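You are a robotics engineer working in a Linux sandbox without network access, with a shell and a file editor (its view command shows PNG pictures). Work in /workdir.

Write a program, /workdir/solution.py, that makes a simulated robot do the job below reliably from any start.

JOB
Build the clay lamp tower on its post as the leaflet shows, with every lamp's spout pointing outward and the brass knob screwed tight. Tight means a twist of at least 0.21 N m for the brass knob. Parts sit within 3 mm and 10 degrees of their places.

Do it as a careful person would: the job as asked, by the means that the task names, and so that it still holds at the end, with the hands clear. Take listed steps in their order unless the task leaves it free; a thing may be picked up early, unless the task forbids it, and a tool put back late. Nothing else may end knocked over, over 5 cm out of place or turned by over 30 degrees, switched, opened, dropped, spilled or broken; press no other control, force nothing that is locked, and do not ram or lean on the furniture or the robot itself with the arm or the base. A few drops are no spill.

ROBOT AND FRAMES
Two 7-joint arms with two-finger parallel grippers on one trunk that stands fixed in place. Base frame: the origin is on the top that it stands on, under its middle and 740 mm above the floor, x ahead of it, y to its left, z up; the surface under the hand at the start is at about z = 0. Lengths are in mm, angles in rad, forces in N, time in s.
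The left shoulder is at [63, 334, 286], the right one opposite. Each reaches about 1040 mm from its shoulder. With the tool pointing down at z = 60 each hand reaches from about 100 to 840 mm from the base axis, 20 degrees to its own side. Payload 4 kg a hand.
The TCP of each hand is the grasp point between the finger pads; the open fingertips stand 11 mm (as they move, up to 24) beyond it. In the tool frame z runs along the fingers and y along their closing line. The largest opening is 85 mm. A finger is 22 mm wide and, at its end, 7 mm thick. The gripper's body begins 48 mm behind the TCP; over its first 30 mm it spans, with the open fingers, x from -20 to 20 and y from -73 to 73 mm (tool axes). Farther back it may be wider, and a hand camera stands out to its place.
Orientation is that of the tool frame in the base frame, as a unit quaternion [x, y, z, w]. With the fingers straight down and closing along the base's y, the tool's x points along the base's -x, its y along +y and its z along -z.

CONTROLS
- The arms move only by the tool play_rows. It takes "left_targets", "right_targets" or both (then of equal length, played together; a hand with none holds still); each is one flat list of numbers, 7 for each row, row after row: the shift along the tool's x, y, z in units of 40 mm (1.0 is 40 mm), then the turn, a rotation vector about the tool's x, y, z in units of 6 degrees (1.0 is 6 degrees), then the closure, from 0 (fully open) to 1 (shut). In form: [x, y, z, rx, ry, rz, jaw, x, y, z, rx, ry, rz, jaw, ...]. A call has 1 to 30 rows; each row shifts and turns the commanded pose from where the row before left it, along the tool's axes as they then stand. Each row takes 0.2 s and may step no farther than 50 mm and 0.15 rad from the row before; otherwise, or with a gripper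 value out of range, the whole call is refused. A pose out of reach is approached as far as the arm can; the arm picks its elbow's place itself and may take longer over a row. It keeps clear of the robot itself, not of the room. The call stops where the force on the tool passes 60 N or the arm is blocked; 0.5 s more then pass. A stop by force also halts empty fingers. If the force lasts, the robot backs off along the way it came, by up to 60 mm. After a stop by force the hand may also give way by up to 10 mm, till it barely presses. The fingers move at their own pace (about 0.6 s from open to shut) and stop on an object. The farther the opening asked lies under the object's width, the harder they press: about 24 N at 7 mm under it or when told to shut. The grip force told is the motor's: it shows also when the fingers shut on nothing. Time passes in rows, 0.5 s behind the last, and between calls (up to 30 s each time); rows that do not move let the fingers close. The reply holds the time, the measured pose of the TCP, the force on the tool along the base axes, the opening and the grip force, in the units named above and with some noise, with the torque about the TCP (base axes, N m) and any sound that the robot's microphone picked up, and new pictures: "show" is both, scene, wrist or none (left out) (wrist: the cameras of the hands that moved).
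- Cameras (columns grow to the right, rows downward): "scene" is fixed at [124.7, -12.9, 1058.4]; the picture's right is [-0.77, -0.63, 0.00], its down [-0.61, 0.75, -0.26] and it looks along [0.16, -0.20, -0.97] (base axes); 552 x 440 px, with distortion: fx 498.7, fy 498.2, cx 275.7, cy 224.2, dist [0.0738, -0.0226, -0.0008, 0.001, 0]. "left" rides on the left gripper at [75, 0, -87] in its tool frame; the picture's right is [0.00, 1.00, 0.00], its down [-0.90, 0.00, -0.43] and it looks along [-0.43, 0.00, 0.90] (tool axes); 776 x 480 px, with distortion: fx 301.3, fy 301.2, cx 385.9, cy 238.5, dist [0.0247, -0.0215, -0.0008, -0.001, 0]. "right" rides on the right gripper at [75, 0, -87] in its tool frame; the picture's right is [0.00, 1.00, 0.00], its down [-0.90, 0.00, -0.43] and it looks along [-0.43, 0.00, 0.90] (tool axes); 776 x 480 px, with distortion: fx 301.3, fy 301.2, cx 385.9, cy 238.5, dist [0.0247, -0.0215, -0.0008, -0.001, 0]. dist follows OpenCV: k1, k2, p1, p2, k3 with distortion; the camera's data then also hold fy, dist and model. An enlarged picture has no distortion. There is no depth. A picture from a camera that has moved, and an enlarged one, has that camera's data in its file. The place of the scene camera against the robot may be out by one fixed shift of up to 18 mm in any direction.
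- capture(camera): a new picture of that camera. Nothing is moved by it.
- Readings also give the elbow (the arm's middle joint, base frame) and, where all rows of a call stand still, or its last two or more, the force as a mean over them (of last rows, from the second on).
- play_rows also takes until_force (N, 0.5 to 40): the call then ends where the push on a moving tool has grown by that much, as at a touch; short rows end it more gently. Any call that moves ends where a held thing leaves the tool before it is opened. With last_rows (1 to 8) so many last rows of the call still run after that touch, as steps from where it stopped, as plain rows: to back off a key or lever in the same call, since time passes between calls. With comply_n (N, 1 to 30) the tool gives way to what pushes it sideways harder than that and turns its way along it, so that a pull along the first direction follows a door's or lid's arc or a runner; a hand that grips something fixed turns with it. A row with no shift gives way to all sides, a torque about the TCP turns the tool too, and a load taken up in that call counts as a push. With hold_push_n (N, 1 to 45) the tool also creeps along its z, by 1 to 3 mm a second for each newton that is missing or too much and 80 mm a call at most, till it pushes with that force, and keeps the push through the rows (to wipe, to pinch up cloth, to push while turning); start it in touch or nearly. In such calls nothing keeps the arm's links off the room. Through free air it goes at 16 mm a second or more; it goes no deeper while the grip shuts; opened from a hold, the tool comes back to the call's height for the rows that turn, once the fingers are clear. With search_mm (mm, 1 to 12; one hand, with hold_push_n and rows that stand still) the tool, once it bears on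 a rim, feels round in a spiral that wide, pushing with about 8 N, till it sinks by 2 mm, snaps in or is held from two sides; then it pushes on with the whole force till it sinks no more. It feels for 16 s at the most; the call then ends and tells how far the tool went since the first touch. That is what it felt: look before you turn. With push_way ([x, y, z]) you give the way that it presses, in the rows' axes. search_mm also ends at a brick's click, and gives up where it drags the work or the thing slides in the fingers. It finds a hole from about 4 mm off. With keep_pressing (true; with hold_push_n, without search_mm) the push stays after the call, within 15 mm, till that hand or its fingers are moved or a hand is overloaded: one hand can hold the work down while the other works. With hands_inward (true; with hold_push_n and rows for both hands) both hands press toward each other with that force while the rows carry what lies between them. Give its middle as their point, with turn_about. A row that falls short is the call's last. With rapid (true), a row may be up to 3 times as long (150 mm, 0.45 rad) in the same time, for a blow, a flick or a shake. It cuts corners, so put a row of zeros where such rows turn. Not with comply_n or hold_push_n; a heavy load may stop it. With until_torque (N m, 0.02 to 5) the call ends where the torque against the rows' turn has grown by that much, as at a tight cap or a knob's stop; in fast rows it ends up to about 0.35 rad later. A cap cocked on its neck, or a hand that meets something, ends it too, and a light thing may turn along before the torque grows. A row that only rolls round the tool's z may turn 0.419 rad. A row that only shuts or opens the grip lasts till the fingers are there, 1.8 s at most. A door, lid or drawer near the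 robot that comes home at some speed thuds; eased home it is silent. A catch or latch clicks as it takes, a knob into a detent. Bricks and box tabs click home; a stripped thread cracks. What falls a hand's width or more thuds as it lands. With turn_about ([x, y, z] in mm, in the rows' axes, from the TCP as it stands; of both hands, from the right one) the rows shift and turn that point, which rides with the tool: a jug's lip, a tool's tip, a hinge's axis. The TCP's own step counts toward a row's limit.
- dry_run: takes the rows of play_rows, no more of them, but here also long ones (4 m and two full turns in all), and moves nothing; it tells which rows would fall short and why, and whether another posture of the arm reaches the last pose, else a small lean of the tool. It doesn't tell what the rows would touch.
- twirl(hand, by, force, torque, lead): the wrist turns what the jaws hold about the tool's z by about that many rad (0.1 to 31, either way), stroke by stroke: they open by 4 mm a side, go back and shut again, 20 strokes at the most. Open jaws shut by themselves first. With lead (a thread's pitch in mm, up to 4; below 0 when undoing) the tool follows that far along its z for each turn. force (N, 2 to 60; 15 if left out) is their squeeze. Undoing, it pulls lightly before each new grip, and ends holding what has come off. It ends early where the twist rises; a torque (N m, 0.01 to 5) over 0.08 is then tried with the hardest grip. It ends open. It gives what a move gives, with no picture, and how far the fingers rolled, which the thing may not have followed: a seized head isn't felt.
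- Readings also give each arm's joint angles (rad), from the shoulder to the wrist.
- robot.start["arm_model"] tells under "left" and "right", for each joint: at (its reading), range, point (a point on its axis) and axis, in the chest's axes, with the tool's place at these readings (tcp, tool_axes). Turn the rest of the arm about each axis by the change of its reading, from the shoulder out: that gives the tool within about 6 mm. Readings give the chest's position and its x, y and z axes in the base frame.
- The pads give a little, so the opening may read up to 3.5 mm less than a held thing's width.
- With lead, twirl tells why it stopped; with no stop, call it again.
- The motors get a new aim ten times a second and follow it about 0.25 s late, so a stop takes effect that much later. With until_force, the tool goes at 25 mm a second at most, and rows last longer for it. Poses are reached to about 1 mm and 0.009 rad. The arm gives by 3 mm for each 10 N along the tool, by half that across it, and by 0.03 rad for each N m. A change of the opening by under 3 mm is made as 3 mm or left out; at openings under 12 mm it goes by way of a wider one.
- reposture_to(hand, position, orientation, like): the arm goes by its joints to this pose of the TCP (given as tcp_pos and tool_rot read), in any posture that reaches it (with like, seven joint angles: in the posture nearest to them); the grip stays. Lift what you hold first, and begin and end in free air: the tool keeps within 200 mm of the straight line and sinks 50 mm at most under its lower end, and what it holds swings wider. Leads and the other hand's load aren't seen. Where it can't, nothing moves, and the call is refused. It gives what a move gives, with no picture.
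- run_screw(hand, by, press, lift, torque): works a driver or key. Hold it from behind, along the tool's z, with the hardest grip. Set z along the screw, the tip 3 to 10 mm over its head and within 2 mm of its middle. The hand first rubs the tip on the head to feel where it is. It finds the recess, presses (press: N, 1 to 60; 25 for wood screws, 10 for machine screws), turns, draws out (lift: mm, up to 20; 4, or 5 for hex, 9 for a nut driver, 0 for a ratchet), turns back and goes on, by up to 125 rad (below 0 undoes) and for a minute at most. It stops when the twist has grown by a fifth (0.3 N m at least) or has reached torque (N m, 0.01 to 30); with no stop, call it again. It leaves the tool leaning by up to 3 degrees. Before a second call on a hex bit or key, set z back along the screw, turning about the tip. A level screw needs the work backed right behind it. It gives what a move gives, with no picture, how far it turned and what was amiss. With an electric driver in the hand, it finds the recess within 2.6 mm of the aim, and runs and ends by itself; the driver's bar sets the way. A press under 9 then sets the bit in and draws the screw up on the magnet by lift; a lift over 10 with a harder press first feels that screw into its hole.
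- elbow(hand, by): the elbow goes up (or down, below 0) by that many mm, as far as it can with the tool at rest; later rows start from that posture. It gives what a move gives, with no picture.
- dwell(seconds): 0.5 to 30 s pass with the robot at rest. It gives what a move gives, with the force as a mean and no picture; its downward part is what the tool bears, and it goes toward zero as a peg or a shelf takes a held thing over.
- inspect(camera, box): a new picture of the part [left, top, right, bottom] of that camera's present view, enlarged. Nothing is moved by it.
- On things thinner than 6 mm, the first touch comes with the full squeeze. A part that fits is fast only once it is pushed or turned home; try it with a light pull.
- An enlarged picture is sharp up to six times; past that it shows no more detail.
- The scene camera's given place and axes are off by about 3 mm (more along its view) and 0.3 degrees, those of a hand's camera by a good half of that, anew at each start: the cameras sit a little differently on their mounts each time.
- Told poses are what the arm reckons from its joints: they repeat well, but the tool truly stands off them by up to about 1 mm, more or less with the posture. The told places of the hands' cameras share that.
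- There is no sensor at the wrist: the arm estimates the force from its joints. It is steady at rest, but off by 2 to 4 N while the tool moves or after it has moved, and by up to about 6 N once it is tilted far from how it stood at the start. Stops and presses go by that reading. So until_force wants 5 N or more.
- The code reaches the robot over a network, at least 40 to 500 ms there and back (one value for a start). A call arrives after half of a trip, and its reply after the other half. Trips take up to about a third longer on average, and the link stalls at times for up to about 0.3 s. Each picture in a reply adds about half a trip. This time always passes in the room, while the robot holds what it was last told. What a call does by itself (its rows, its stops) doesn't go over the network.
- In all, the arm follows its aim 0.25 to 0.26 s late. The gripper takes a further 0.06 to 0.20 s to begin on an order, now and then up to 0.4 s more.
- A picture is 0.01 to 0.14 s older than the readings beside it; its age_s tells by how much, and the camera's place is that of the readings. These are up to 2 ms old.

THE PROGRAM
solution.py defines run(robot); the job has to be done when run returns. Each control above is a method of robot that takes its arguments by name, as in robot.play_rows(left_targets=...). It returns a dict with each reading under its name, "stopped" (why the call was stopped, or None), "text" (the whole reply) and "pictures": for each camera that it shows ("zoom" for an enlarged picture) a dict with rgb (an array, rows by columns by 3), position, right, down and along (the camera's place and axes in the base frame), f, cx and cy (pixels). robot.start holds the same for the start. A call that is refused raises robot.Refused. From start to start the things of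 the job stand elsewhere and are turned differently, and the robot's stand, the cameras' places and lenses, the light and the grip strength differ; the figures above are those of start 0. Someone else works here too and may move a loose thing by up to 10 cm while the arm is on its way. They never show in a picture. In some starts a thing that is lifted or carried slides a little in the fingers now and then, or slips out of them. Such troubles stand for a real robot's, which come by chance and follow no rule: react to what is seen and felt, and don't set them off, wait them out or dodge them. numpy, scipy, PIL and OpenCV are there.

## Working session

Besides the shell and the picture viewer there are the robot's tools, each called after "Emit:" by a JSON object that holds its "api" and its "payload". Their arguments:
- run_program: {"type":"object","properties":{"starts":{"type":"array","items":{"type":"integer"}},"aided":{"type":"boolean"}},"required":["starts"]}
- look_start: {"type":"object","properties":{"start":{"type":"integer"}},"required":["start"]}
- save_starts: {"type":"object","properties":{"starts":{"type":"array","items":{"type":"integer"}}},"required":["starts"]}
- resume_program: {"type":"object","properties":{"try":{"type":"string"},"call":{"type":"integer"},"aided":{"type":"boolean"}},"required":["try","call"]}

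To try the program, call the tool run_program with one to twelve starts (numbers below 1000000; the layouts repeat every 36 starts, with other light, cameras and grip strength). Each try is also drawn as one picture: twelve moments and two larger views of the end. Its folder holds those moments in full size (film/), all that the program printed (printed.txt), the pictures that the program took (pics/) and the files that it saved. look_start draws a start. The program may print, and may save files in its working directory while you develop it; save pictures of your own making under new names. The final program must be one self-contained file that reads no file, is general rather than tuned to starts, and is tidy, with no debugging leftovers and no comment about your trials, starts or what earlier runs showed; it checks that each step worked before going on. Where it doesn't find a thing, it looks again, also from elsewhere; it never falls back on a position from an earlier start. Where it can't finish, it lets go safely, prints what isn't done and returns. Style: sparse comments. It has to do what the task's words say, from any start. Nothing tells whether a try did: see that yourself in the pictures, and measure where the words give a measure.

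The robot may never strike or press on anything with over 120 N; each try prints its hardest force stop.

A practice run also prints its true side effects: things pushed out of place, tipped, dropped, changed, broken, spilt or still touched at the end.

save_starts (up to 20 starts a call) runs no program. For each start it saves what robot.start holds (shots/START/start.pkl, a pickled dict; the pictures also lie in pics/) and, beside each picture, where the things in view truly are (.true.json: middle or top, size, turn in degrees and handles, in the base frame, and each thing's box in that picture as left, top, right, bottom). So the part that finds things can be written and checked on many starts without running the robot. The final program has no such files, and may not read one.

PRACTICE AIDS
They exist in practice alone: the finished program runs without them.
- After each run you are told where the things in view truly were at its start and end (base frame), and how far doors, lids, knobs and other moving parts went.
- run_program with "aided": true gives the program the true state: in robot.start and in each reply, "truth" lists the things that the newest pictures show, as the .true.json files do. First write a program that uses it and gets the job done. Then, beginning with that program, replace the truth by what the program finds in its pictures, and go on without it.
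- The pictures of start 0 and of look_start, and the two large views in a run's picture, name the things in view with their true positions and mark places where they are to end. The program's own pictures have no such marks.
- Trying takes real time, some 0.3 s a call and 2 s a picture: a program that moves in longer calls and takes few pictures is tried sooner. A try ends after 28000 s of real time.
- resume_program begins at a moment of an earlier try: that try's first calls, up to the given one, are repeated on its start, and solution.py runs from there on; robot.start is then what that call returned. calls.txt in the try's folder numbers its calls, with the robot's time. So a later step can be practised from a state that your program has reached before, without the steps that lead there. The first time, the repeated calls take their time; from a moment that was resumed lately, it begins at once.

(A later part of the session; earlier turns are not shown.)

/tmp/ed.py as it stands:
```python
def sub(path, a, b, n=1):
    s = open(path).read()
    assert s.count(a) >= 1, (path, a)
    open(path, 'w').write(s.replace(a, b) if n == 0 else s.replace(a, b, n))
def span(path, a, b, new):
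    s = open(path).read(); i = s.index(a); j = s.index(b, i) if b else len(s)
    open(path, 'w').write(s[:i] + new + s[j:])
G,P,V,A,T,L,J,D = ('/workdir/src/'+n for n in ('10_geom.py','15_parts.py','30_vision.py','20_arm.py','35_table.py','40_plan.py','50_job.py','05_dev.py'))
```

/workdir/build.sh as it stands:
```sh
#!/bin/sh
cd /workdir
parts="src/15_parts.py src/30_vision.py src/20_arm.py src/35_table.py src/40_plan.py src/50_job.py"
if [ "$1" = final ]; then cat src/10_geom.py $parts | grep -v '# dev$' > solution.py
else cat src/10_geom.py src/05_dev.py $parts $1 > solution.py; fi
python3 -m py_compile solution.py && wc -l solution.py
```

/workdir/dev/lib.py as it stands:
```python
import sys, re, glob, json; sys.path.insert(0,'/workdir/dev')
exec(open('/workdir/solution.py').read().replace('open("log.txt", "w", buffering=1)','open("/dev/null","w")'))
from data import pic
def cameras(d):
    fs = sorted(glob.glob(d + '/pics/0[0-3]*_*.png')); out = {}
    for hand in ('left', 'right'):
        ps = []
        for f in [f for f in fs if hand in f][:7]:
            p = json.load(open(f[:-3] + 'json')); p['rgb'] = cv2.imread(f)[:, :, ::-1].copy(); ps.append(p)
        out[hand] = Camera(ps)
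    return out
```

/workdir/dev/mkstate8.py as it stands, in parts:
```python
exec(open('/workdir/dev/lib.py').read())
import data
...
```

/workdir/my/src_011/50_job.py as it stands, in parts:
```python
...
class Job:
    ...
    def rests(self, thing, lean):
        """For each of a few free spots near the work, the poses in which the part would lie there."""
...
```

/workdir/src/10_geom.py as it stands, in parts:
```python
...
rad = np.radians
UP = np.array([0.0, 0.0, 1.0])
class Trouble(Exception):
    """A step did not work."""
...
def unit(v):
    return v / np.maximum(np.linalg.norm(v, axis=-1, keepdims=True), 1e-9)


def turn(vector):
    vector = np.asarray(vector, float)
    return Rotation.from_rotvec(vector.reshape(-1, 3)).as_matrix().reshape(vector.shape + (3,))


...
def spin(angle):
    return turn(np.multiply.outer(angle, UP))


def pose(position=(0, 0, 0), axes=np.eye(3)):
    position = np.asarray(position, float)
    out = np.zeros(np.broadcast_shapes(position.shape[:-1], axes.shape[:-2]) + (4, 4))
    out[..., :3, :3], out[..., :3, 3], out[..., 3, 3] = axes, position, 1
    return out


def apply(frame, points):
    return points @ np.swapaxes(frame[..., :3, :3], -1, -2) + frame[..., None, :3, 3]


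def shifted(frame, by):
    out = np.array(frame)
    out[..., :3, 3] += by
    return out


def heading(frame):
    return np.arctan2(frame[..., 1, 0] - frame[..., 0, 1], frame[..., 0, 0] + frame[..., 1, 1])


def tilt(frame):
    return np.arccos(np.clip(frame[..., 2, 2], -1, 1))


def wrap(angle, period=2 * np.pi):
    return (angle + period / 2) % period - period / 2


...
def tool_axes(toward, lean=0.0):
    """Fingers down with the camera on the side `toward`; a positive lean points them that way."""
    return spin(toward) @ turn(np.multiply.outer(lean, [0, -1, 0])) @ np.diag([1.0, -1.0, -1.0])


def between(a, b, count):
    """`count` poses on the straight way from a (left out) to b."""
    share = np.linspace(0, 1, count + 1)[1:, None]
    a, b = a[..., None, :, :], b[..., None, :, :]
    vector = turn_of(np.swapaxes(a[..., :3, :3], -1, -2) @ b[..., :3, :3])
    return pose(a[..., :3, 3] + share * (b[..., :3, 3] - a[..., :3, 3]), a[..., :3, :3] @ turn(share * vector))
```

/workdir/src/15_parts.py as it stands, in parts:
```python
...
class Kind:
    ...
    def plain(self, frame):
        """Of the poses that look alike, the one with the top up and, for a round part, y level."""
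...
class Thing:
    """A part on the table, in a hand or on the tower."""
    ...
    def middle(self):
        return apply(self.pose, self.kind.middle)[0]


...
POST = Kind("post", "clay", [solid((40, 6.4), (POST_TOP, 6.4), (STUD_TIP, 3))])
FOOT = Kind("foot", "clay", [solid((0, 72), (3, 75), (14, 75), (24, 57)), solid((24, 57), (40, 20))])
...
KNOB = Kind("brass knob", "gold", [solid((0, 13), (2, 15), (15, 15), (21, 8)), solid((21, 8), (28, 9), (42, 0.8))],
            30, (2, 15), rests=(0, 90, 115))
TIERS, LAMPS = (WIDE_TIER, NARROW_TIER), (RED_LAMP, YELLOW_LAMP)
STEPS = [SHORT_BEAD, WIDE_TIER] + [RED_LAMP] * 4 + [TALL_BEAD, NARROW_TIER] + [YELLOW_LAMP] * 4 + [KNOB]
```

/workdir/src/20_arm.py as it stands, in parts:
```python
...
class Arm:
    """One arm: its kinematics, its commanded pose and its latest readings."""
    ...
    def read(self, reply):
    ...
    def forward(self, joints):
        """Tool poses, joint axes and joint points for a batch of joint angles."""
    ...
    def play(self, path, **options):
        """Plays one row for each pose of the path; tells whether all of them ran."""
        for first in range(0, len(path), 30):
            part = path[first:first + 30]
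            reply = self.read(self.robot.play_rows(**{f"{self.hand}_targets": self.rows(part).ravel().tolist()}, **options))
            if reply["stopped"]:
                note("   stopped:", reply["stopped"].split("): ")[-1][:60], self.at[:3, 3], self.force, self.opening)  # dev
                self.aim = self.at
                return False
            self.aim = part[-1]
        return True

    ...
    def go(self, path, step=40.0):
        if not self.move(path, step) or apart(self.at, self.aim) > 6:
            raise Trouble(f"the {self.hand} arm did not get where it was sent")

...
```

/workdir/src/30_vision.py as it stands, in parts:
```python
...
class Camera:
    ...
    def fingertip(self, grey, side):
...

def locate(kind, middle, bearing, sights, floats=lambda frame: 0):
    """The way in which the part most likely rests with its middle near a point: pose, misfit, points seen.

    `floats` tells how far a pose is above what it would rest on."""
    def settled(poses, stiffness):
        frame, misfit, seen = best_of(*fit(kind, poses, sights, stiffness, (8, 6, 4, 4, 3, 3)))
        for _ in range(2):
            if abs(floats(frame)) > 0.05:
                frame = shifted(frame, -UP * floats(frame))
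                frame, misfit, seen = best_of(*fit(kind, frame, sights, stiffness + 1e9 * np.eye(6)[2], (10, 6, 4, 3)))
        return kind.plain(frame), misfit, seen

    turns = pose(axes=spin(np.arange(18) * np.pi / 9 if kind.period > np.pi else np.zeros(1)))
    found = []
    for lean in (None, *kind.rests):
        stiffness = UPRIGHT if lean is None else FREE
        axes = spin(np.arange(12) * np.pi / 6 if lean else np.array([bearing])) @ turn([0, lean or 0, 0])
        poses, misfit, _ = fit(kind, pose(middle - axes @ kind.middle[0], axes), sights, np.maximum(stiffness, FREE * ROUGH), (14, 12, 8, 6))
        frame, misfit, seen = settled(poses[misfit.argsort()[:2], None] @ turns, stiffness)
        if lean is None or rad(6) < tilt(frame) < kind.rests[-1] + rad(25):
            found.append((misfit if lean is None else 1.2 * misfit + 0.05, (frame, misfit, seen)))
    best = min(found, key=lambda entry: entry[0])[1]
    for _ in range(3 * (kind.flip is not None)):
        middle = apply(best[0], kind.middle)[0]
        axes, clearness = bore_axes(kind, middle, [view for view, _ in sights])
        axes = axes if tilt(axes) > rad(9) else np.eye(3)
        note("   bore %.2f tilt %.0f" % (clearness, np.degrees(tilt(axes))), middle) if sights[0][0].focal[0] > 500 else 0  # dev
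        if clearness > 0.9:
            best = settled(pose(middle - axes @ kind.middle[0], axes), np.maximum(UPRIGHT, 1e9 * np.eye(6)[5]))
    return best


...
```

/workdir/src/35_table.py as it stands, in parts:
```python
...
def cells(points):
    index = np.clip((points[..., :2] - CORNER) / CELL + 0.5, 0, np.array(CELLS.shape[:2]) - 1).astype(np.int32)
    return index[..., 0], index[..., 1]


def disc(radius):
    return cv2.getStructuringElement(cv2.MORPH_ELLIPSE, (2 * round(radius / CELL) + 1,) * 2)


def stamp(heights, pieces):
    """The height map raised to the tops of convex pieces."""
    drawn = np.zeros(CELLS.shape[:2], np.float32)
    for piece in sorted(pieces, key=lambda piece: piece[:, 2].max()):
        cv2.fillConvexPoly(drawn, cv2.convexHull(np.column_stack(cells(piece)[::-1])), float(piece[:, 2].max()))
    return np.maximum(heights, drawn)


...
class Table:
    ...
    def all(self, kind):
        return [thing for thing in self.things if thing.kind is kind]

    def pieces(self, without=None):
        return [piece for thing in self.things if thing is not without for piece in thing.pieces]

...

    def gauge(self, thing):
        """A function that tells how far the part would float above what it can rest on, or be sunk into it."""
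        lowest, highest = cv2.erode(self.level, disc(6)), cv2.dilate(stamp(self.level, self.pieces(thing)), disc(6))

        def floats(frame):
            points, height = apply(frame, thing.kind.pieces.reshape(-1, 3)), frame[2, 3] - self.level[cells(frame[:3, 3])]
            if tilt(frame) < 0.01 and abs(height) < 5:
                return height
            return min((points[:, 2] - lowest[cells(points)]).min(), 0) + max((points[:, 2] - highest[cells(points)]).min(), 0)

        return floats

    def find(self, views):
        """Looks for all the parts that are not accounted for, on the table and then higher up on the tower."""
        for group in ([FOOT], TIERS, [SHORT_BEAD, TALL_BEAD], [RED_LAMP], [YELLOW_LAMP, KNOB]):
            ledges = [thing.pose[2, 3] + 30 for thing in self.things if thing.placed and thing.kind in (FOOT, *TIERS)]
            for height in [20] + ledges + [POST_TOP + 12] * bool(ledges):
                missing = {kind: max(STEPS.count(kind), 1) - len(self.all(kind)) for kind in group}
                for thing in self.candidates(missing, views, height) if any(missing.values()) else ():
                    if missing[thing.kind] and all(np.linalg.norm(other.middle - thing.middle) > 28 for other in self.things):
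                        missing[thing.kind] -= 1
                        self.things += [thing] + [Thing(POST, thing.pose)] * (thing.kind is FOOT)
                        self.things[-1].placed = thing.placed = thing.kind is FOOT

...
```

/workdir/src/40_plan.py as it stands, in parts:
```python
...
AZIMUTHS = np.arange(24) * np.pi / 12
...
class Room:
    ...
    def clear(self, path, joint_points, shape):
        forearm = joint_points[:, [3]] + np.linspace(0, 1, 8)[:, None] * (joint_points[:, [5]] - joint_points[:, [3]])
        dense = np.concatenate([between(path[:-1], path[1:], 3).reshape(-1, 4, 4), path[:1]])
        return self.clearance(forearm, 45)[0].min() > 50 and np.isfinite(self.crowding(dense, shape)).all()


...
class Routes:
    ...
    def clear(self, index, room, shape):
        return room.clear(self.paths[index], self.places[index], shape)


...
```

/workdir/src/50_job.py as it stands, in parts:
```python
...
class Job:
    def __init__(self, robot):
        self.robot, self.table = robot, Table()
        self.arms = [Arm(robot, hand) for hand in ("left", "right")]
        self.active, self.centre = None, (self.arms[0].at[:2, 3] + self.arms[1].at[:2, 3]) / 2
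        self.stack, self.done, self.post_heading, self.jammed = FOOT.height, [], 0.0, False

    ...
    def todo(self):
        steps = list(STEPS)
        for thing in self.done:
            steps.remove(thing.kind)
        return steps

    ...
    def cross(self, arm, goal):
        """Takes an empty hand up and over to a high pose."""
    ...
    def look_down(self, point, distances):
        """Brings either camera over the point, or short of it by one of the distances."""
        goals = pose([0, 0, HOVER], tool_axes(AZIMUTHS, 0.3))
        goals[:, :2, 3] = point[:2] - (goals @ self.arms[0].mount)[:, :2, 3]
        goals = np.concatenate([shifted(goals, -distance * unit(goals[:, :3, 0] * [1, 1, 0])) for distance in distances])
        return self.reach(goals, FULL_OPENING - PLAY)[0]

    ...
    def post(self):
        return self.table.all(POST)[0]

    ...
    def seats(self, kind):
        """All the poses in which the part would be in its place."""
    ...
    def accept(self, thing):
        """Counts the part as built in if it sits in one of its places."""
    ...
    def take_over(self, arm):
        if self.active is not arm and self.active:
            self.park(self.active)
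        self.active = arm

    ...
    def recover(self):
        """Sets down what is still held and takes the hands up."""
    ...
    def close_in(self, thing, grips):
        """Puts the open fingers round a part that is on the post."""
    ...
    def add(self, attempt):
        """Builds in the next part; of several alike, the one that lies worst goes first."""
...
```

```bash
cd /workdir && cat > /tmp/e.py <<'EOF'
import sys; sys.path.insert(0,'/tmp')
from ed import *
span(T,'    def gauge(','    def find(self','''    def gauge(self, thing):
        """A function that tells how far the part would float above what it can rest on, and whether anything props it."""
        lowest, highest = cv2.erode(self.level, disc(6)), cv2.dilate(stamp(self.level, self.pieces(thing)), disc(6))

        def support(frame):
            points, gap = apply(frame, thing.kind.pieces.reshape(-1, 3)), frame[2, 3] - self.level[cells(frame[:3, 3])]
            low, high = points[:, 2] - lowest[cells(points)], points[:, 2] - highest[cells(points)]
            if tilt(frame) > 0.01 or abs(gap) > 5:
                gap = min(low.min(), 0) + max(high.min(), 0)
            return gap, (low - high)[high < 2].any()

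        return support

''')
sub(V,'floats=lambda frame: 0):','support=lambda frame: (0, True)):')
sub(V,'''    `floats` tells how far a pose is above what it would rest on."""''','''    `support` tells how far a pose is above what it would rest on, and whether anything props it."""
    def leans(frame):
        return tilt(frame) > rad(8 if support(frame)[1] else 28)
''')
sub(V,'''            if abs(floats(frame)) > 0.05:
                frame = shifted(frame, -UP * floats(frame))
''','''            if abs(support(frame)[0]) > 0.05:
                frame = shifted(frame, -UP * support(frame)[0])
''')
sub(V,'if lean is None or rad(6) < tilt(frame) < kind.rests[-1] + rad(25):','if lean is None or leans(frame) and tilt(frame) < kind.rests[-1] + rad(25):')
sub(V,'axes = axes if tilt(axes) > rad(9) else np.eye(3)','axes = axes if leans(pose(middle - axes @ kind.middle[0], axes)) else np.eye(3)')
EOF
python3 /tmp/e.py; ./build.sh; mkdir -p my/states; for d in runs/014_start*; do cp $d/state.pkl my/states/${d##*start}.pkl; done
cat > dev/harness.py <<'EOF'
"""Runs the job's planning on a kinematic stand-in for the robot."""
exec(open('/workdir/dev/lib.py').read())
KINDS={k.name:k for k in (FOOT,POST,*STEPS)}
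LOG=[]
def note(*a): LOG.append(' '.join(str(x) for x in a))
dump_state=check=imprinted=lambda *a,**k:None
class Fake:
    class Refused(Exception): pass
    def __init__(s,S):
        s.start=pickle.load(open(f'/workdir/shots/{S}/start.pkl','rb')); s.arms={h:Arm(s,h) for h in ('left','right')}; s.rows=0; s.worst=1e9
    def reply(s):
        r={'stopped':None,'text':''}
        for h,a in s.arms.items():
            r.update({f'{h}_tcp_pos':a.at[:3,3],f'{h}_tool_rot':Rotation.from_matrix(a.at[:3,:3]).as_quat(),f'{h}_joint angles':a.joints,f'{h}_wrist_force':[0,0,0],f'{h}_torque':[0,0,0],f'{h}_opening':a.opening,f'{h}_finger_force':a.squeeze})
        return r
    def dry_run(s,**k): return {'text':''}
    def dwell(s,**k): return s.reply()
    def play_rows(s,**k):
        for h,a in s.arms.items():
            if h+'_targets' in k:
                P=[a.at]
                for r in np.reshape(k[h+'_targets'],(-1,7)): P.append(P[-1]@pose(r[:3]*40,turn(r[3:6]*rad(6))))
                ang,pl,miss=a.follow(a.joints,np.array(P)[None]); a.joints=ang[0,-1]; a.at=P[-1]; s.rows+=len(P)+2
                if h=='right': s.worst=min(s.worst,pl[0,:,3,1].min())
                over=np.maximum(ang[0]-a.limits[:,1],a.limits[:,0]-ang[0]).max(0)
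                if over.max()>0.02 or miss.max()>5: note('LIMIT',h,over.argmax()+1,'%.2f %.0f'%(over.max(),miss.max()))
                o=85*(1-r[6]); w=s.width; a.opening,a.squeeze=(w,25) if abs(o-(w-8))<0.1 else (o,0)
        return s.reply()
    def elbow(s,hand,by):
        a=s.arms[hand]; q=a.joints
        for _ in range(80):
            _,ax,pt=a.forward(q[None]); J=np.concatenate([np.cross(ax[0],a.at[:3,3]-pt[0])/1000,ax[0]],1); n=np.linalg.svd(J.T)[2][-1]
            c=[a.follow(q+d*n,a.at[None,None])[0][0,-1] for d in (0.05,-0.05)]
            z=a.forward(np.array(c+[q]))[2][:,3,2]; i=z.argmax()
            if i==2 or (c[i]>a.limits[:,1]).any() or (c[i]<a.limits[:,0]).any(): break
            q=c[i]
        a.joints=q; return s.reply()
    def reposture_to(s,hand,position,orientation,like):
        a=s.arms[hand]; goal=pose(position,Rotation.from_quat(orientation).as_matrix()); best=None
        for j1 in (-1,0,1):
          for j7 in (-2,0,2):
            q=np.array(like,float); q[0]=j1; q[6]=j7; q=wrap(a.follow(q,between(a.forward(q[None])[0][0],goal,15)[None])[0][0,-1])
            if best is None or np.linalg.norm(q-like)<np.linalg.norm(best-like): best=q
        a.joints,a.at=best,goal; return s.reply()
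def fall(thing,table):
    k,P=thing.kind,thing.kind.plain(thing.pose); t=np.degrees(tilt(P)); mid=apply(P,k.middle)[0]
    new=0 if t<32 else 90 if k not in LAMPS else 50 if t<115 else 180
    if t>0.01:
        R=turn(unit(np.cross(UP,P[:3,2]) if t<179.9 else np.array([1.,0,0]))*rad(new-t))@P[:3,:3]
        if not new: R=spin(heading(R))
        P=pose(mid-R@k.middle[0],R)
    pts=apply(P,k.pieces.reshape(-1,3)); P[2,3]-=(pts[:,2]-table.level[cells(pts)]).min(); thing.pose=k.plain(P)
class Sim(Job):
    def examine(s,thing):
        s.study(s.look_down(thing.middle,(0,120)),thing,2); s.robot.width=thing.kind.width
    def study(s,arm,thing,count): return []
    def confirm(s,arm,thing): return None,thing.pose
    def follow(s,arm): return True
    def measure_tower(s,arm,count): pass
    def measure_post(s):
        arm=s.look_down(s.post.middle,(0,)); arm.go(shifted(arm.at,UP*-27)); s.post_heading=heading(s.post.pose)
    def verify(s,arm,thing): return s.accept(thing)
    def set_down(s,arm):
        th=arm.held; Job.set_down(s,arm); fall(th,s.table)
Imprint=lambda *a:None
def load(S,f=None):
    st=pickle.load(open(f or f'/workdir/my/states/{S}.pkl','rb'))
    job=Sim(Fake(S)); t=job.table; t.ground,t.level=(cv2.imdecode(st[k],-1).astype('f4')/10 for k in ('ground','level')); t.wall=st['wall']
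    for n,P,placed in st['things']:
        th=Thing(KINDS[n],P); th.placed=placed; t.things.append(th)
    job.centre=st['centre']; job.arms[1].wall=t.wall; job.done=[t.things[i] for i in st['done']]; job.stack=st['stack']; job.post_heading=st['post_heading']
    for a,b,q,P in zip(job.arms,job.robot.arms.values(),st['joints'],st['at']): a.joints=b.joints=q; a.at=a.aim=b.at=P
    job.thing=t.things[st['thing']] if st['thing'] is not None else None
    return job
def build_to(job,n):
    for kind in STEPS[len(job.done):n]:
        loose=[th for th in job.table.all(kind) if not th.placed]
        th=max(loose,key=lambda th:tilt(th.pose)); th.pose=kind.plain(job.seats(kind)[0]); assert job.accept(th)
EOF
cat > dev/whole.py <<'EOF'
exec(open('/workdir/dev/harness.py').read())
for S in map(int,sys.argv[1:]):
    job=load(S); LOG.clear(); t0=time.time()
    for th in job.table.things:
        if th.kind in LAMPS and tilt(th.pose)<rad(11): fall(th,job.table)
    try:
        while job.todo():
            for attempt in range(7):
                try: job.add(attempt); break
                except Trouble as e: note('TROUBLE',e); job.recover(); job.take_over(None)
            else: raise Trouble('gave up')
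        knob=job.table.all(KNOB)[0]; job.close_in(knob,pose(UP*(8+fingertip(KNOB.width)),tool_axes(AZIMUTHS))); job.recover(); job.take_over(None)
    except Trouble as e: note('FAILED',e)
    print('==',S,'rows',job.robot.rows,'elbow to wall %.0f'%(job.robot.worst-job.table.wall),'%.0fs'%(time.time()-t0))
    for l in LOG:
        m=re.search(r'cost ([\d.]+)',l)
        if re.search('TROUBLE|FAILED|LIMIT|SHIFT|reposture|set down',l) or m and float(m[1])>6: print('  ',l[:170],flush=True)
EOF
(python3 dev/whole.py 5 8 15 22 24 28 > /tmp/a.txt 2>&1 &); python3 dev/whole.py 31 33 2 13 25 30; sleep 20; cat /tmp/a.txt
```

```text
1604 solution.py
Traceback (most recent call last):
  File "/workdir/dev/whole.py", line 9, in <module>
    try: job.add(attempt); break
         ~~~~~~~^^^^^^^^^
  File "<string>", line 1529, in add
  File "<string>", line 55, in examine
  File "<string>", line 1223, in look_down
  File "<string>", line 1341, in reach
  File "<string>", line 656, in go
  File "<string>", line 653, in move
  File "<string>", line 641, in play
  File "<string>", line 27, in play_rows
AttributeError: 'Fake' object has no attribute 'width'Traceback (most recent call last):
  File "/workdir/dev/whole.py", line 9, in <module>
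    try: job.add(attempt); break
         ~~~~~~~^^^^^^^^^
  File "<string>", line 1529, in add
  File "<string>", line 55, in examine
  File "<string>", line 1223, in look_down
  File "<string>", line 1341, in reach
  File "<string>", line 656, in go
  File "<string>", line 653, in move
  File "<string>", line 641, in play
  File "<string>", line 27, in play_rows
AttributeError: 'Fake' object has no attribute 'width'
```

```bash
cd /workdir && sed -i 's/s.rows=0; s.worst=1e9/s.rows=0; s.worst=1e9; s.width=0/' dev/harness.py; export OMP_NUM_THREADS=1 OPENBLAS_NUM_THREADS=1; python3 dev/whole.py 5 8 15 22 24 28 > /tmp/a.txt 2>&1 & python3 dev/whole.py 31 33 2 13 25 30; wait; cat /tmp/a.txt
```

```text
== 31 rows 2713 elbow to wall 130 26s
   plan brass knob right cost 5.6 SHIFT w30 tilt 90 lean 90 az 0 z 11 | world slant 0 toward 177
      set down at [ 372.3 -132.3   19.3] tilt 34
   plan brass knob right cost 1.9 SHIFT w30 tilt 90 lean 63 az 0 z 21 | world slant 27 toward 135
      set down at [ 364. -124.   12.] tilt 0
== 33 rows 2472 elbow to wall 247 21s
   plan red lamp right cost 2.1 SHIFT w48 tilt 54 lean 63 az -45 z 28 | world slant 13 toward 96
      set down at [394.  56.  12.] tilt 0
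== 2 rows 2253 elbow to wall 193 18s
== 13 rows 2591 elbow to wall 201 20s
   plan red lamp right cost 2.9 SHIFT w56 tilt 49 lean 48 az -105 z 27 | world slant 8 toward 89
      set down at [388.   8.  12.] tilt 0
   plan brass knob right cost 1.6 SHIFT w30 tilt 87 lean 63 az 0 z 21 | world slant 24 toward -74
      set down at [ 390. -480.   12.] tilt 0
== 25 rows 2335 elbow to wall 276 18s
== 30 rows 2490 elbow to wall 237 19s
   plan brass knob right cost 1.9 SHIFT w30 tilt 93 lean 63 az 0 z 21 | world slant 30 toward -23
      set down at [ 386. -382.   12.] tilt 0
== 5 rows 2750 elbow to wall 105 44s
   plan red lamp left cost 2.4 SHIFT w48 tilt 0 lean 48 az -15 z 30 | world slant 48 toward 180
      set down at [348. 490.  12.] tilt 0
   plan red lamp left cost 1.8 SHIFT w48 tilt 0 lean -18 az 165 z 27 | world slant 18 toward -25
      set down at [348. 490.  12.] tilt 0
      reposture left [ 2.8 -0.5  3.   1.7 -0.3  1.7  2.7] [333.8 277.8 262. ] [244. 668. 325.] [inf]
   TROUBLE no arm gets there
   TROUBLE there is no way to take the brass knob
   TROUBLE there is no way to take the brass knob
   TROUBLE there is no way to take the brass knob
   TROUBLE there is no way to take the brass knob
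   TROUBLE there is no way to take the brass knob
   TROUBLE there is no way to take the brass knob
   TROUBLE there is no way to take the brass knob
   FAILED gave up
== 8 rows 3025 elbow to wall 184 50s
   plan short bead left cost 1.5 SHIFT w40 tilt 90 lean 63 az 0 z 21 | world slant 27 toward -86
      set down at [362. 206.  12.] tilt 0
   TROUBLE there is no way to take the red lamp
   TROUBLE there is no way to take the red lamp
   plan red lamp left cost 8.1 SHIFT w56 tilt 55 lean 105 az 75 z 19 | world slant 50 toward 177
      set down at [354.2 243.2  18.1] tilt 42
   plan red lamp left cost 2.9 SHIFT w56 tilt 50 lean 48 az 60 z 32 | world slant 11 toward -130
      set down at [350. 236.  12.] tilt 0
   TROUBLE there is no way to take the brass knob
   TROUBLE there is no way to take the brass knob
   TROUBLE there is no way to take the brass knob
   TROUBLE there is no way to take the brass knob
   TROUBLE there is no way to take the brass knob
   TROUBLE there is no way to take the brass knob
   TROUBLE there is no way to take the brass knob
   FAILED gave up
== 15 rows 3161 elbow to wall 132 32s
      reposture right [ 1.1  0.3  0.2  1.7  2.7 -1.1 -1.7] [268.8  71.2 262. ] [ 395.1 -388.6  325. ] [inf]
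   plan red lamp right cost 1.6 SHIFT w48 tilt 0 lean 35 az -30 z 32 | world slant 35 toward 130
      set down at [350. 352.  12.] tilt 0
   plan red lamp left cost 2.1 SHIFT w48 tilt 0 lean 35 az 0 z 27 | world slant 35 toward -151
      set down at [350. 352.  12.] tilt 0
   plan brass knob left cost 7.1 SHIFT w30 tilt 89 lean 125 az 0 z 5 | world slant 36 toward -98
      set down at [ 359.8 -111.    25.3] tilt 69
   plan brass knob left cost 2.1 SHIFT w30 tilt 90 lean 63 az 0 z 21 | world slant 27 toward -120
      set down at [ 350. -128.   12.] tilt 0
== 22 rows 3240 elbow to wall 127 29s
   plan short bead left cost 1.1 SHIFT w40 tilt 32 lean 35 az 15 z 30 | world slant 9 toward -77
      set down at [ 390. -120.   12.] tilt 0
   plan red lamp left cost 8.1 SHIFT w56 tilt 53 lean -50 az -90 z 32 | world slant 16 toward 8
      set down at [390. 364.  12.] tilt 0
   plan red lamp right cost 1.8 SHIFT w48 tilt 0 lean 35 az -45 z 27 | world slant 35 toward 115
      set down at [388. 362.  12.] tilt 0
      set down at [388. 362.  12.] tilt 0
      reposture left [ 2.6  0.   2.8  2.1 -0.3  0.9  1.2] [387.3 292.9 262. ] [320. 580. 325.] [inf]
   plan brass knob right cost 2.0 SHIFT w30 tilt 84 lean 63 az 0 z 21 | world slant 21 toward 114
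      set down at [ 390. -130.   12.] tilt 0
== 24 rows 2843 elbow to wall 77 39s
   plan red lamp left cost 3.1 SHIFT w48 tilt 0 lean 48 az 30 z 33 | world slant 48 toward -135
      set down at [348. 490.  12.] tilt 0
      reposture left [ 2.6 -0.3  3.   2.  -0.3  1.6  2.8] [236.5 290.  262. ] [220. 680. 325.] [inf]
   plan red lamp left cost 1.6 SHIFT w48 tilt 0 lean -18 az -165 z 27 | world slant 18 toward 4
      set down at [348. 490.  12.] tilt 0
   TROUBLE there is no way to take the brass knob
   TROUBLE there is no way to take the brass knob
   TROUBLE there is no way to take the brass knob
   TROUBLE there is no way to take the brass knob
   TROUBLE there is no way to take the brass knob
   TROUBLE there is no way to take the brass knob
   TROUBLE there is no way to take the brass knob
   FAILED gave up
== 28 rows 3379 elbow to wall 92 28s
   plan red lamp left cost 4.0 SHIFT w48 tilt 0 lean 48 az 30 z 28 | world slant 48 toward -135
      set down at [350. 488.  12.] tilt 0
   plan red lamp left cost 2.3 SHIFT w48 tilt 0 lean -18 az -135 z 27 | world slant 18 toward 35
      set down at [350. 488.  12.] tilt 0
   plan red lamp left cost 2.3 SHIFT w48 tilt 0 lean 48 az 0 z 26 | world slant 48 toward 160
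      set down at [350. 488.  12.] tilt 0
   plan red lamp left cost 9.3 direct tilt 0 lean -35 az 45 z 29 | world slant 35 toward 150
   plan brass knob right cost 7.1 SHIFT w30 tilt 113 lean 71 az 0 z 16 | world slant 42 toward -12
      set down at [356.2 -36.7  19.6] tilt 36
   plan brass knob right cost 2.4 SHIFT w30 tilt 90 lean 63 az 0 z 21 | world slant 27 toward 120
      set down at [364. 458.  12.] tilt 0
```

```bash
cd /workdir; ls; wc -l src/*; cat build.sh; cat src/10_geom.py src/05_dev.py src/15_parts.py
```

```text
__pycache__
build.sh
dev
mont.py
my
pics
rect.py
runs
shots
solution.py
src
start0
tab.py
   94 src/05_dev.py
   80 src/10_geom.py
   87 src/15_parts.py
  163 src/20_arm.py
  282 src/30_vision.py
  177 src/35_table.py
  213 src/40_plan.py
  508 src/50_job.py
 1604 total
#!/bin/sh
cd /workdir
parts="src/15_parts.py src/30_vision.py src/20_arm.py src/35_table.py src/40_plan.py src/50_job.py"
if [ "$1" = final ]; then cat src/10_geom.py $parts | grep -v '# dev$' > solution.py
else cat src/10_geom.py src/05_dev.py $parts $1 > solution.py; fi
python3 -m py_compile solution.py && wc -l solution.py
"""Builds the clay lamp tower: beads, tiers and lamps in the leaflet's order, then the brass knob."""
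from collections import namedtuple

import cv2
import numpy as np
from scipy.spatial import ConvexHull
from scipy.spatial.transform import Rotation

rad = np.radians
UP = np.array([0.0, 0.0, 1.0])


class Trouble(Exception):
    """A step did not work."""


# ---------------------------------------------------------------- poses

def unit(v):
    return v / np.maximum(np.linalg.norm(v, axis=-1, keepdims=True), 1e-9)


def turn(vector):
    vector = np.asarray(vector, float)
    return Rotation.from_rotvec(vector.reshape(-1, 3)).as_matrix().reshape(vector.shape + (3,))


def turn_of(matrix):
    return Rotation.from_matrix(matrix.reshape(-1, 3, 3)).as_rotvec().reshape(matrix.shape[:-1])


def spin(angle):
    return turn(np.multiply.outer(angle, UP))


def pose(position=(0, 0, 0), axes=np.eye(3)):
    position = np.asarray(position, float)
    out = np.zeros(np.broadcast_shapes(position.shape[:-1], axes.shape[:-2]) + (4, 4))
    out[..., :3, :3], out[..., :3, 3], out[..., 3, 3] = axes, position, 1
    return out


def apply(frame, points):
    return points @ np.swapaxes(frame[..., :3, :3], -1, -2) + frame[..., None, :3, 3]


def shifted(frame, by):
    out = np.array(frame)
    out[..., :3, 3] += by
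    return out


def heading(frame):
    return np.arctan2(frame[..., 1, 0] - frame[..., 0, 1], frame[..., 0, 0] + frame[..., 1, 1])


def tilt(frame):
    return np.arccos(np.clip(frame[..., 2, 2], -1, 1))


def wrap(angle, period=2 * np.pi):
    return (angle + period / 2) % period - period / 2


def apart(a, b):
    return np.linalg.norm(a[..., :3, 3] - b[..., :3, 3], axis=-1)


def tool_axes(toward, lean=0.0):
    """Fingers down with the camera on the side `toward`; a positive lean points them that way."""
    return spin(toward) @ turn(np.multiply.outer(lean, [0, -1, 0])) @ np.diag([1.0, -1.0, -1.0])


def between(a, b, count):
    """`count` poses on the straight way from a (left out) to b."""
    share = np.linspace(0, 1, count + 1)[1:, None]
    a, b = a[..., None, :, :], b[..., None, :, :]
    vector = turn_of(np.swapaxes(a[..., :3, :3], -1, -2) @ b[..., :3, :3])
    return pose(a[..., :3, 3] + share * (b[..., :3, 3] - a[..., :3, 3]), a[..., :3, :3] @ turn(share * vector))

import time, pickle, sys, os
_log = open("log.txt", "w", buffering=1)
_state = {"time": 0.0, "truth": {}, "n": 0, "t0": time.time()}
np.set_printoptions(precision=1, suppress=True, linewidth=200)
_names = {'foot': 'lamp tower foot', 'red lamp': 'red oil lamp', 'yellow lamp': 'yellow oil lamp'}
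def note(*a):
    print("%5.0f" % _state["time"], *a, file=_log)
class _Watch:
    def __init__(s, robot): s._r, s.start, s.Refused = robot, robot.start, robot.Refused; s._see(robot.start)
    def _see(s, r):
        _state["time"] = r.get("time", _state["time"])
        if r.get("truth") and r.get("pictures"): _state["truth"] = r["truth"]; _state.setdefault("all", []).extend(r["truth"])
    def __getattr__(s, name):
        def call(**kw):
            r = getattr(s._r, name)(**kw); _state["n"] += 1; s._see(r); return r
        return call
def watch(robot): return _Watch(robot)
def _mid(kind, P):
    c = kind.middle[0] + ([4, 0, 0] if 'lamp' in kind.name else 0)
    if 'tier' in kind.name: c = np.array([0, 0, 16.0])
    if kind.name == 'foot': c = np.array([0, 0, 96.5])
    return P[:3, :3] @ c + P[:3, 3]
def _err(thing, truth):
    k, P = thing.kind, thing.pose
    c = [t for t in truth if t["name"] == _names.get(k.name, k.name)]
    if not c: return "at %s tilt %.0f" % (thing.middle, np.degrees(tilt(P))), 0
    t = min(c[::-1], key=lambda t: np.linalg.norm(_mid(k, P) - t["centre"])); e = _mid(k, P) - t["centre"]
    yaw = np.degrees(np.arctan2(P[1, 0], P[0, 0])) + (90 if 'lamp' in k.name else 0)
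    dy = wrap(yaw - t['yaw'], np.degrees(k.period)) if k.period and t['tilt'] < 10 else 0
    tt = min(t['tilt'], 180 - t['tilt']) if 'bead' in k.name else t['tilt']; mt = np.degrees(tilt(P))
    if 'bead' in k.name: mt = min(mt, 180 - mt)
    return "err %s tilt %.0f/%d dyaw %.1f" % (e, mt, tt, dy), np.linalg.norm(e) > 4.5 or abs(mt - tt) > 8 or abs(dy) > 6
def _overlay(v, thing, shown, size=300):
    gap, valid, rim, normal, scale = [a[0] for a in v.gaps(thing.kind, thing.pose[None], shown, 3)]
    px, _ = v.project(rim); c = (px.min(0) + px.max(0)) / 2; k = size / 2 / (np.ptp(px, axis=0).max() * 0.62)
    im = cv2.warpAffine(np.clip(v.rgb[:, :, ::-1], 0, 255).astype('u1'), np.array([[k, 0, size / 2 - k * c[0]], [0, k, size / 2 - k * c[1]]]), (size, size))
    e, _ = v.project(rim + normal * gap[:, None])
    for a, b, ok in zip((px - c) * k + size / 2, (e - c) * k + size / 2, valid):
        a, b = tuple(np.round(a).astype(int).tolist()), tuple(np.round(b).astype(int).tolist())
        if ok: cv2.line(im, a, b, (255, 0, 0), 1)
        cv2.circle(im, a, 1, (0, 255, 0) if ok else (255, 0, 255), -1)
    return im
def check(job, what, thing, misfit, seen, views):
    tag = "%04d_%s_%s" % (_state["n"], what.split()[0], thing.kind.name.replace(" ", ""))
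    note("  ", what, thing.kind.name, "m%.2f n%d" % (misfit, seen), _err(thing, _state["truth"])[0], "#%d" % _state["n"])
    cv2.imwrite("o_" + tag + ".jpg", np.hstack([_overlay(v, thing, s) for v, s in job.table.sights(thing, views)]))
def report(job, views):
    note("survey:", len(job.table.things), "things; offsets", *[a.camera.offset for a in job.arms], "real %.0f" % (time.time() - _state["t0"]))
    for th in job.table.things:
        s, bad = _err(th, _state.get("all", [])[-200:])
        if bad and th.kind is not POST: note("   off:", th.kind.name, th.middle, s)
    H = stamp(job.table.ground, job.table.pieces())
    cv2.imwrite("o_%04d_map.jpg" % _state["n"], cv2.applyColorMap((np.sqrt(np.minimum(H, 300) / 300) * 255).astype('u1'), cv2.COLORMAP_TURBO)[::-1, ::-1])
def change(a, b, axes):
    return (b[:3, 3] - a[:3, 3]) @ axes, np.degrees(turn_of(b[:3, :3] @ a[:3, :3].T)) @ axes
def describe(thing, grip):
    T = thing.pose @ grip
    return "tilt %.0f lean %.0f az %.0f z %.0f | world slant %.0f toward %.0f" % (np.degrees(tilt(thing.pose)), np.degrees(np.arctan2(grip[2, 0], -grip[2, 2])), np.degrees(np.arctan2(grip[0, 1], -grip[1, 1])), grip[2, 3], np.degrees(np.arccos(min(1, -T[2, 2]))), np.degrees(np.arctan2(T[0, 1], -T[1, 1])))
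def post_truth(job, view, square, clearness):
    t = [t for t in _state.get("all", []) if "foot" in t["name"]][-1:]
    note("   post", np.degrees(heading(square)), "clear %.2f" % clearness, (square - job.post.pose)[:2, 3], *[("err", square[:2, 3] - a["centre"][:2], wrap(np.degrees(heading(square)) - a["yaw"], 90)) for a in t])
    px = view.project(apply(square, np.array([[4.5, 4.5, 0], [4.5, -4.5, 0], [-4.5, -4.5, 0], [-4.5, 4.5, 0]])))[0]; c = px.mean(0); k = 150 / np.ptp(px, axis=0).max()
    im = cv2.warpAffine(np.clip(view.rgb[:, :, ::-1], 0, 255).astype('u1'), np.array([[k, 0, 150 - k * c[0]], [0, k, 150 - k * c[1]]]), (300, 300))
    for p in (px - c) * k + 150: cv2.circle(im, tuple(np.round(p).astype(int).tolist()), 2, (0, 255, 0), -1)
    cv2.imwrite("o_%04d_post.jpg" % _state["n"], im)
def _dump(**kw):
    with open("track.pkl", "ab") as f: pickle.dump(kw, f)
def imprinted(arm, view, thing):
    _dump(n=_state["n"], what="imprint", kind=thing.kind.name, hand=arm.hand, pose=thing.pose, at=arm.at, white=arm.camera.white, offset=arm.camera.offset)
def followed(job, arm, view, frame, match):
    thing = arm.held; kind = thing.kind
    _dump(n=_state["n"], what="follow", pose=thing.pose, found=frame, at=arm.at, truth=[t for t in _state["truth"] if t["name"] == _names.get(kind.name, kind.name)])
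    a, b = thing.pose @ arm.imprint.pivot, frame @ arm.imprint.pivot
    note("   follow %.2f n%d d%s r%s" % (match, len(arm.imprint.points), *change(a, b, a[:3, :3])), _err(Thing(kind, frame), _state["truth"])[0], "#%d" % _state["n"])
    px = view.project(apply(frame, arm.imprint.points))[0]; c = (px.min(0) + px.max(0)) / 2; k = 150 / (np.ptp(px, axis=0).max() * 0.62)
    im = cv2.warpAffine(np.clip(view.rgb[:, :, ::-1] * 1.3, 0, 255).astype('u1'), np.array([[k, 0, 150 - k * c[0]], [0, k, 150 - k * c[1]]]), (300, 300))
    for p in np.round((px - c) * k + 150).astype(int): im[p[1], p[0]] = (0, 255, 0)
    cv2.imwrite("o_%04d_follow_%s.jpg" % (_state["n"], kind.name.replace(" ", "")), im)
ONLY_LOOK = False
def peak():
    import resource; return resource.getrusage(resource.RUSAGE_SELF).ru_maxrss // 1024
def dump_state(job, thing=None, name=None):
    t = job.table
    with open(name or "state_%04d.pkl" % _state["n"], "wb") as f:
        pickle.dump(dict(things=[(x.kind.name, x.pose, x.placed) for x in t.things], ground=cv2.imencode(".png", (t.ground * 10).astype("u2"))[1], level=cv2.imencode(".png", (t.level * 10).astype("u2"))[1],
                         wall=t.wall, centre=job.centre, joints=[a.joints for a in job.arms], at=[a.at for a in job.arms], thing=t.things.index(thing) if thing else None,
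                         done=[t.things.index(x) for x in job.done], stack=job.stack, post_heading=job.post_heading), f)
def look_only(job):
    for th in sorted((x for x in job.table.things if not x.placed), key=lambda x: x.middle[1]):
        try: job.examine(th)
        except (Trouble, job.robot.Refused) as e: note("TROUBLE", e, th.middle); job.recover()
    try: job.measure_post()
    except (Trouble, job.robot.Refused) as e: note("TROUBLE", e)
    job.take_over(None); dump_state(job, name="state.pkl"); note("rss", peak())


# ---------------------------------------------------------------- parts

def ring_of(count):
    angle = np.arange(count) * 2 * np.pi / count
    return np.column_stack([np.cos(angle), np.sin(angle)])


def solid(*circles):
    """A convex piece: the hull of up to four level circles (z, radius[, x, y])."""
    circles = [(tuple(circle) + (0, 0))[:4] for circle in (circles * 4)[:4]]
    return np.concatenate([np.column_stack([np.reshape(r, (-1, 1)) * ring_of(36) + [x, y], np.full(36, z)]) for z, r, x, y in circles])


class Kind:
    """A kind of part. Its frame stands under its middle; a lamp's spout points along x."""

    def __init__(self, name, colour, pieces, width=0.0, band=(0, 0), period=0.0, rests=(0,)):
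        self.name, self.colours, self.pieces = name, set(colour.split()), np.array(pieces)
        self.width, self.band, self.period, self.rests = width, band, period, rad(rests)
        self.height = self.pieces[..., 2].max()
        self.middle = np.array([[0, 0, self.height / 2]])
        self.flip = pose([0, 0, self.height], turn([np.pi, 0, 0])) if "bead" in name else None

    def plain(self, frame):
        """Of the poses that look alike, the one with the top up and, for a round part, y level."""
        if self.flip is not None and frame[2, 2] < 0:
            frame = frame @ self.flip
        if not self.period and tilt(frame) > 0.02:
            frame = frame @ pose(axes=spin(np.arctan2(-frame[2, 1], -frame[2, 0])))
        return frame


class Thing:
    """A part on the table, in a hand or on the tower."""

    def __init__(self, kind, frame, parts=()):
        self.kind, self.pose, self.parts = kind, frame, [self, *parts]
        self.placed = False

    @property
    def pieces(self):
        return apply(self.pose, self.kind.pieces)

    @property
    def middle(self):
        return apply(self.pose, self.kind.middle)[0]


def joined(parts):
    """Parts that move together, as one thing in the frame of the first."""
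    first, colours = parts[0], " ".join(colour for part in parts for colour in part.kind.colours)
    pieces = apply(np.linalg.inv(first.pose), np.concatenate([part.pieces for part in parts]))
    return Thing(Kind(first.kind.name, colours, pieces, period=first.kind.period), first.pose, parts)


def bead(name, height):
    piece = solid((0, 13.7), (8, 20), (height - 8, 20), (height, 13.7))
    return Kind(name, "clay", [piece], 40, (8, height - 8), rests=(0, 45, 90))


def tier(name, seats):
    hub = solid((0, 18), (29, 18), (32, 15))
    rings = [solid((0, 20, *seat), (RING_TOP, 20, *seat)) for seat in seats]
    arms = [solid(*[(z, 8, *end) for z in (0, RING_TOP) for end in (seat, -seat)]) for seat in seats[:2]]
    kind = Kind(name, "clay", [hub] + rings + arms, 36, (11, 29), np.pi / 2)
    kind.seats = seats
    return kind


def lamp(name, colour):
    rim = np.interp(np.abs(wrap(np.arange(36), 36)), range(7), [31.8, 29.5, 26.5, 25.3, 24.6, 24.2, 24])
    pieces = [solid((7, 17), (14, 23), (25, rim)), solid((0, 9), (2.5, 11), (7, 11))]
    return Kind(name, colour, pieces, 48, (14, 25), 2 * np.pi, rests=(0, 50, 180))


RING_TOP, PEG, STUD_TIP, POST_TOP, BOARD, BORE = 9.0, 7.0, 193.0, 170.0, 12.0, 7.0
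POST = Kind("post", "clay", [solid((40, 6.4), (POST_TOP, 6.4), (STUD_TIP, 3))])
FOOT = Kind("foot", "clay", [solid((0, 72), (3, 75), (14, 75), (24, 57)), solid((24, 57), (40, 20))])
SHORT_BEAD, TALL_BEAD = bead("short bead", 28), bead("tall bead", 46)
WIDE_TIER, NARROW_TIER = tier("wide tier", 76 * ring_of(4)), tier("narrow tier", 57 * ring_of(8)[1::2])
RED_LAMP, YELLOW_LAMP = lamp("red lamp", "red"), lamp("yellow lamp", "gold")
KNOB = Kind("brass knob", "gold", [solid((0, 13), (2, 15), (15, 15), (21, 8)), solid((21, 8), (28, 9), (42, 0.8))],
            30, (2, 15), rests=(0, 90, 115))
TIERS, LAMPS = (WIDE_TIER, NARROW_TIER), (RED_LAMP, YELLOW_LAMP)
STEPS = [SHORT_BEAD, WIDE_TIER] + [RED_LAMP] * 4 + [TALL_BEAD, NARROW_TIER] + [YELLOW_LAMP] * 4 + [KNOB]
```

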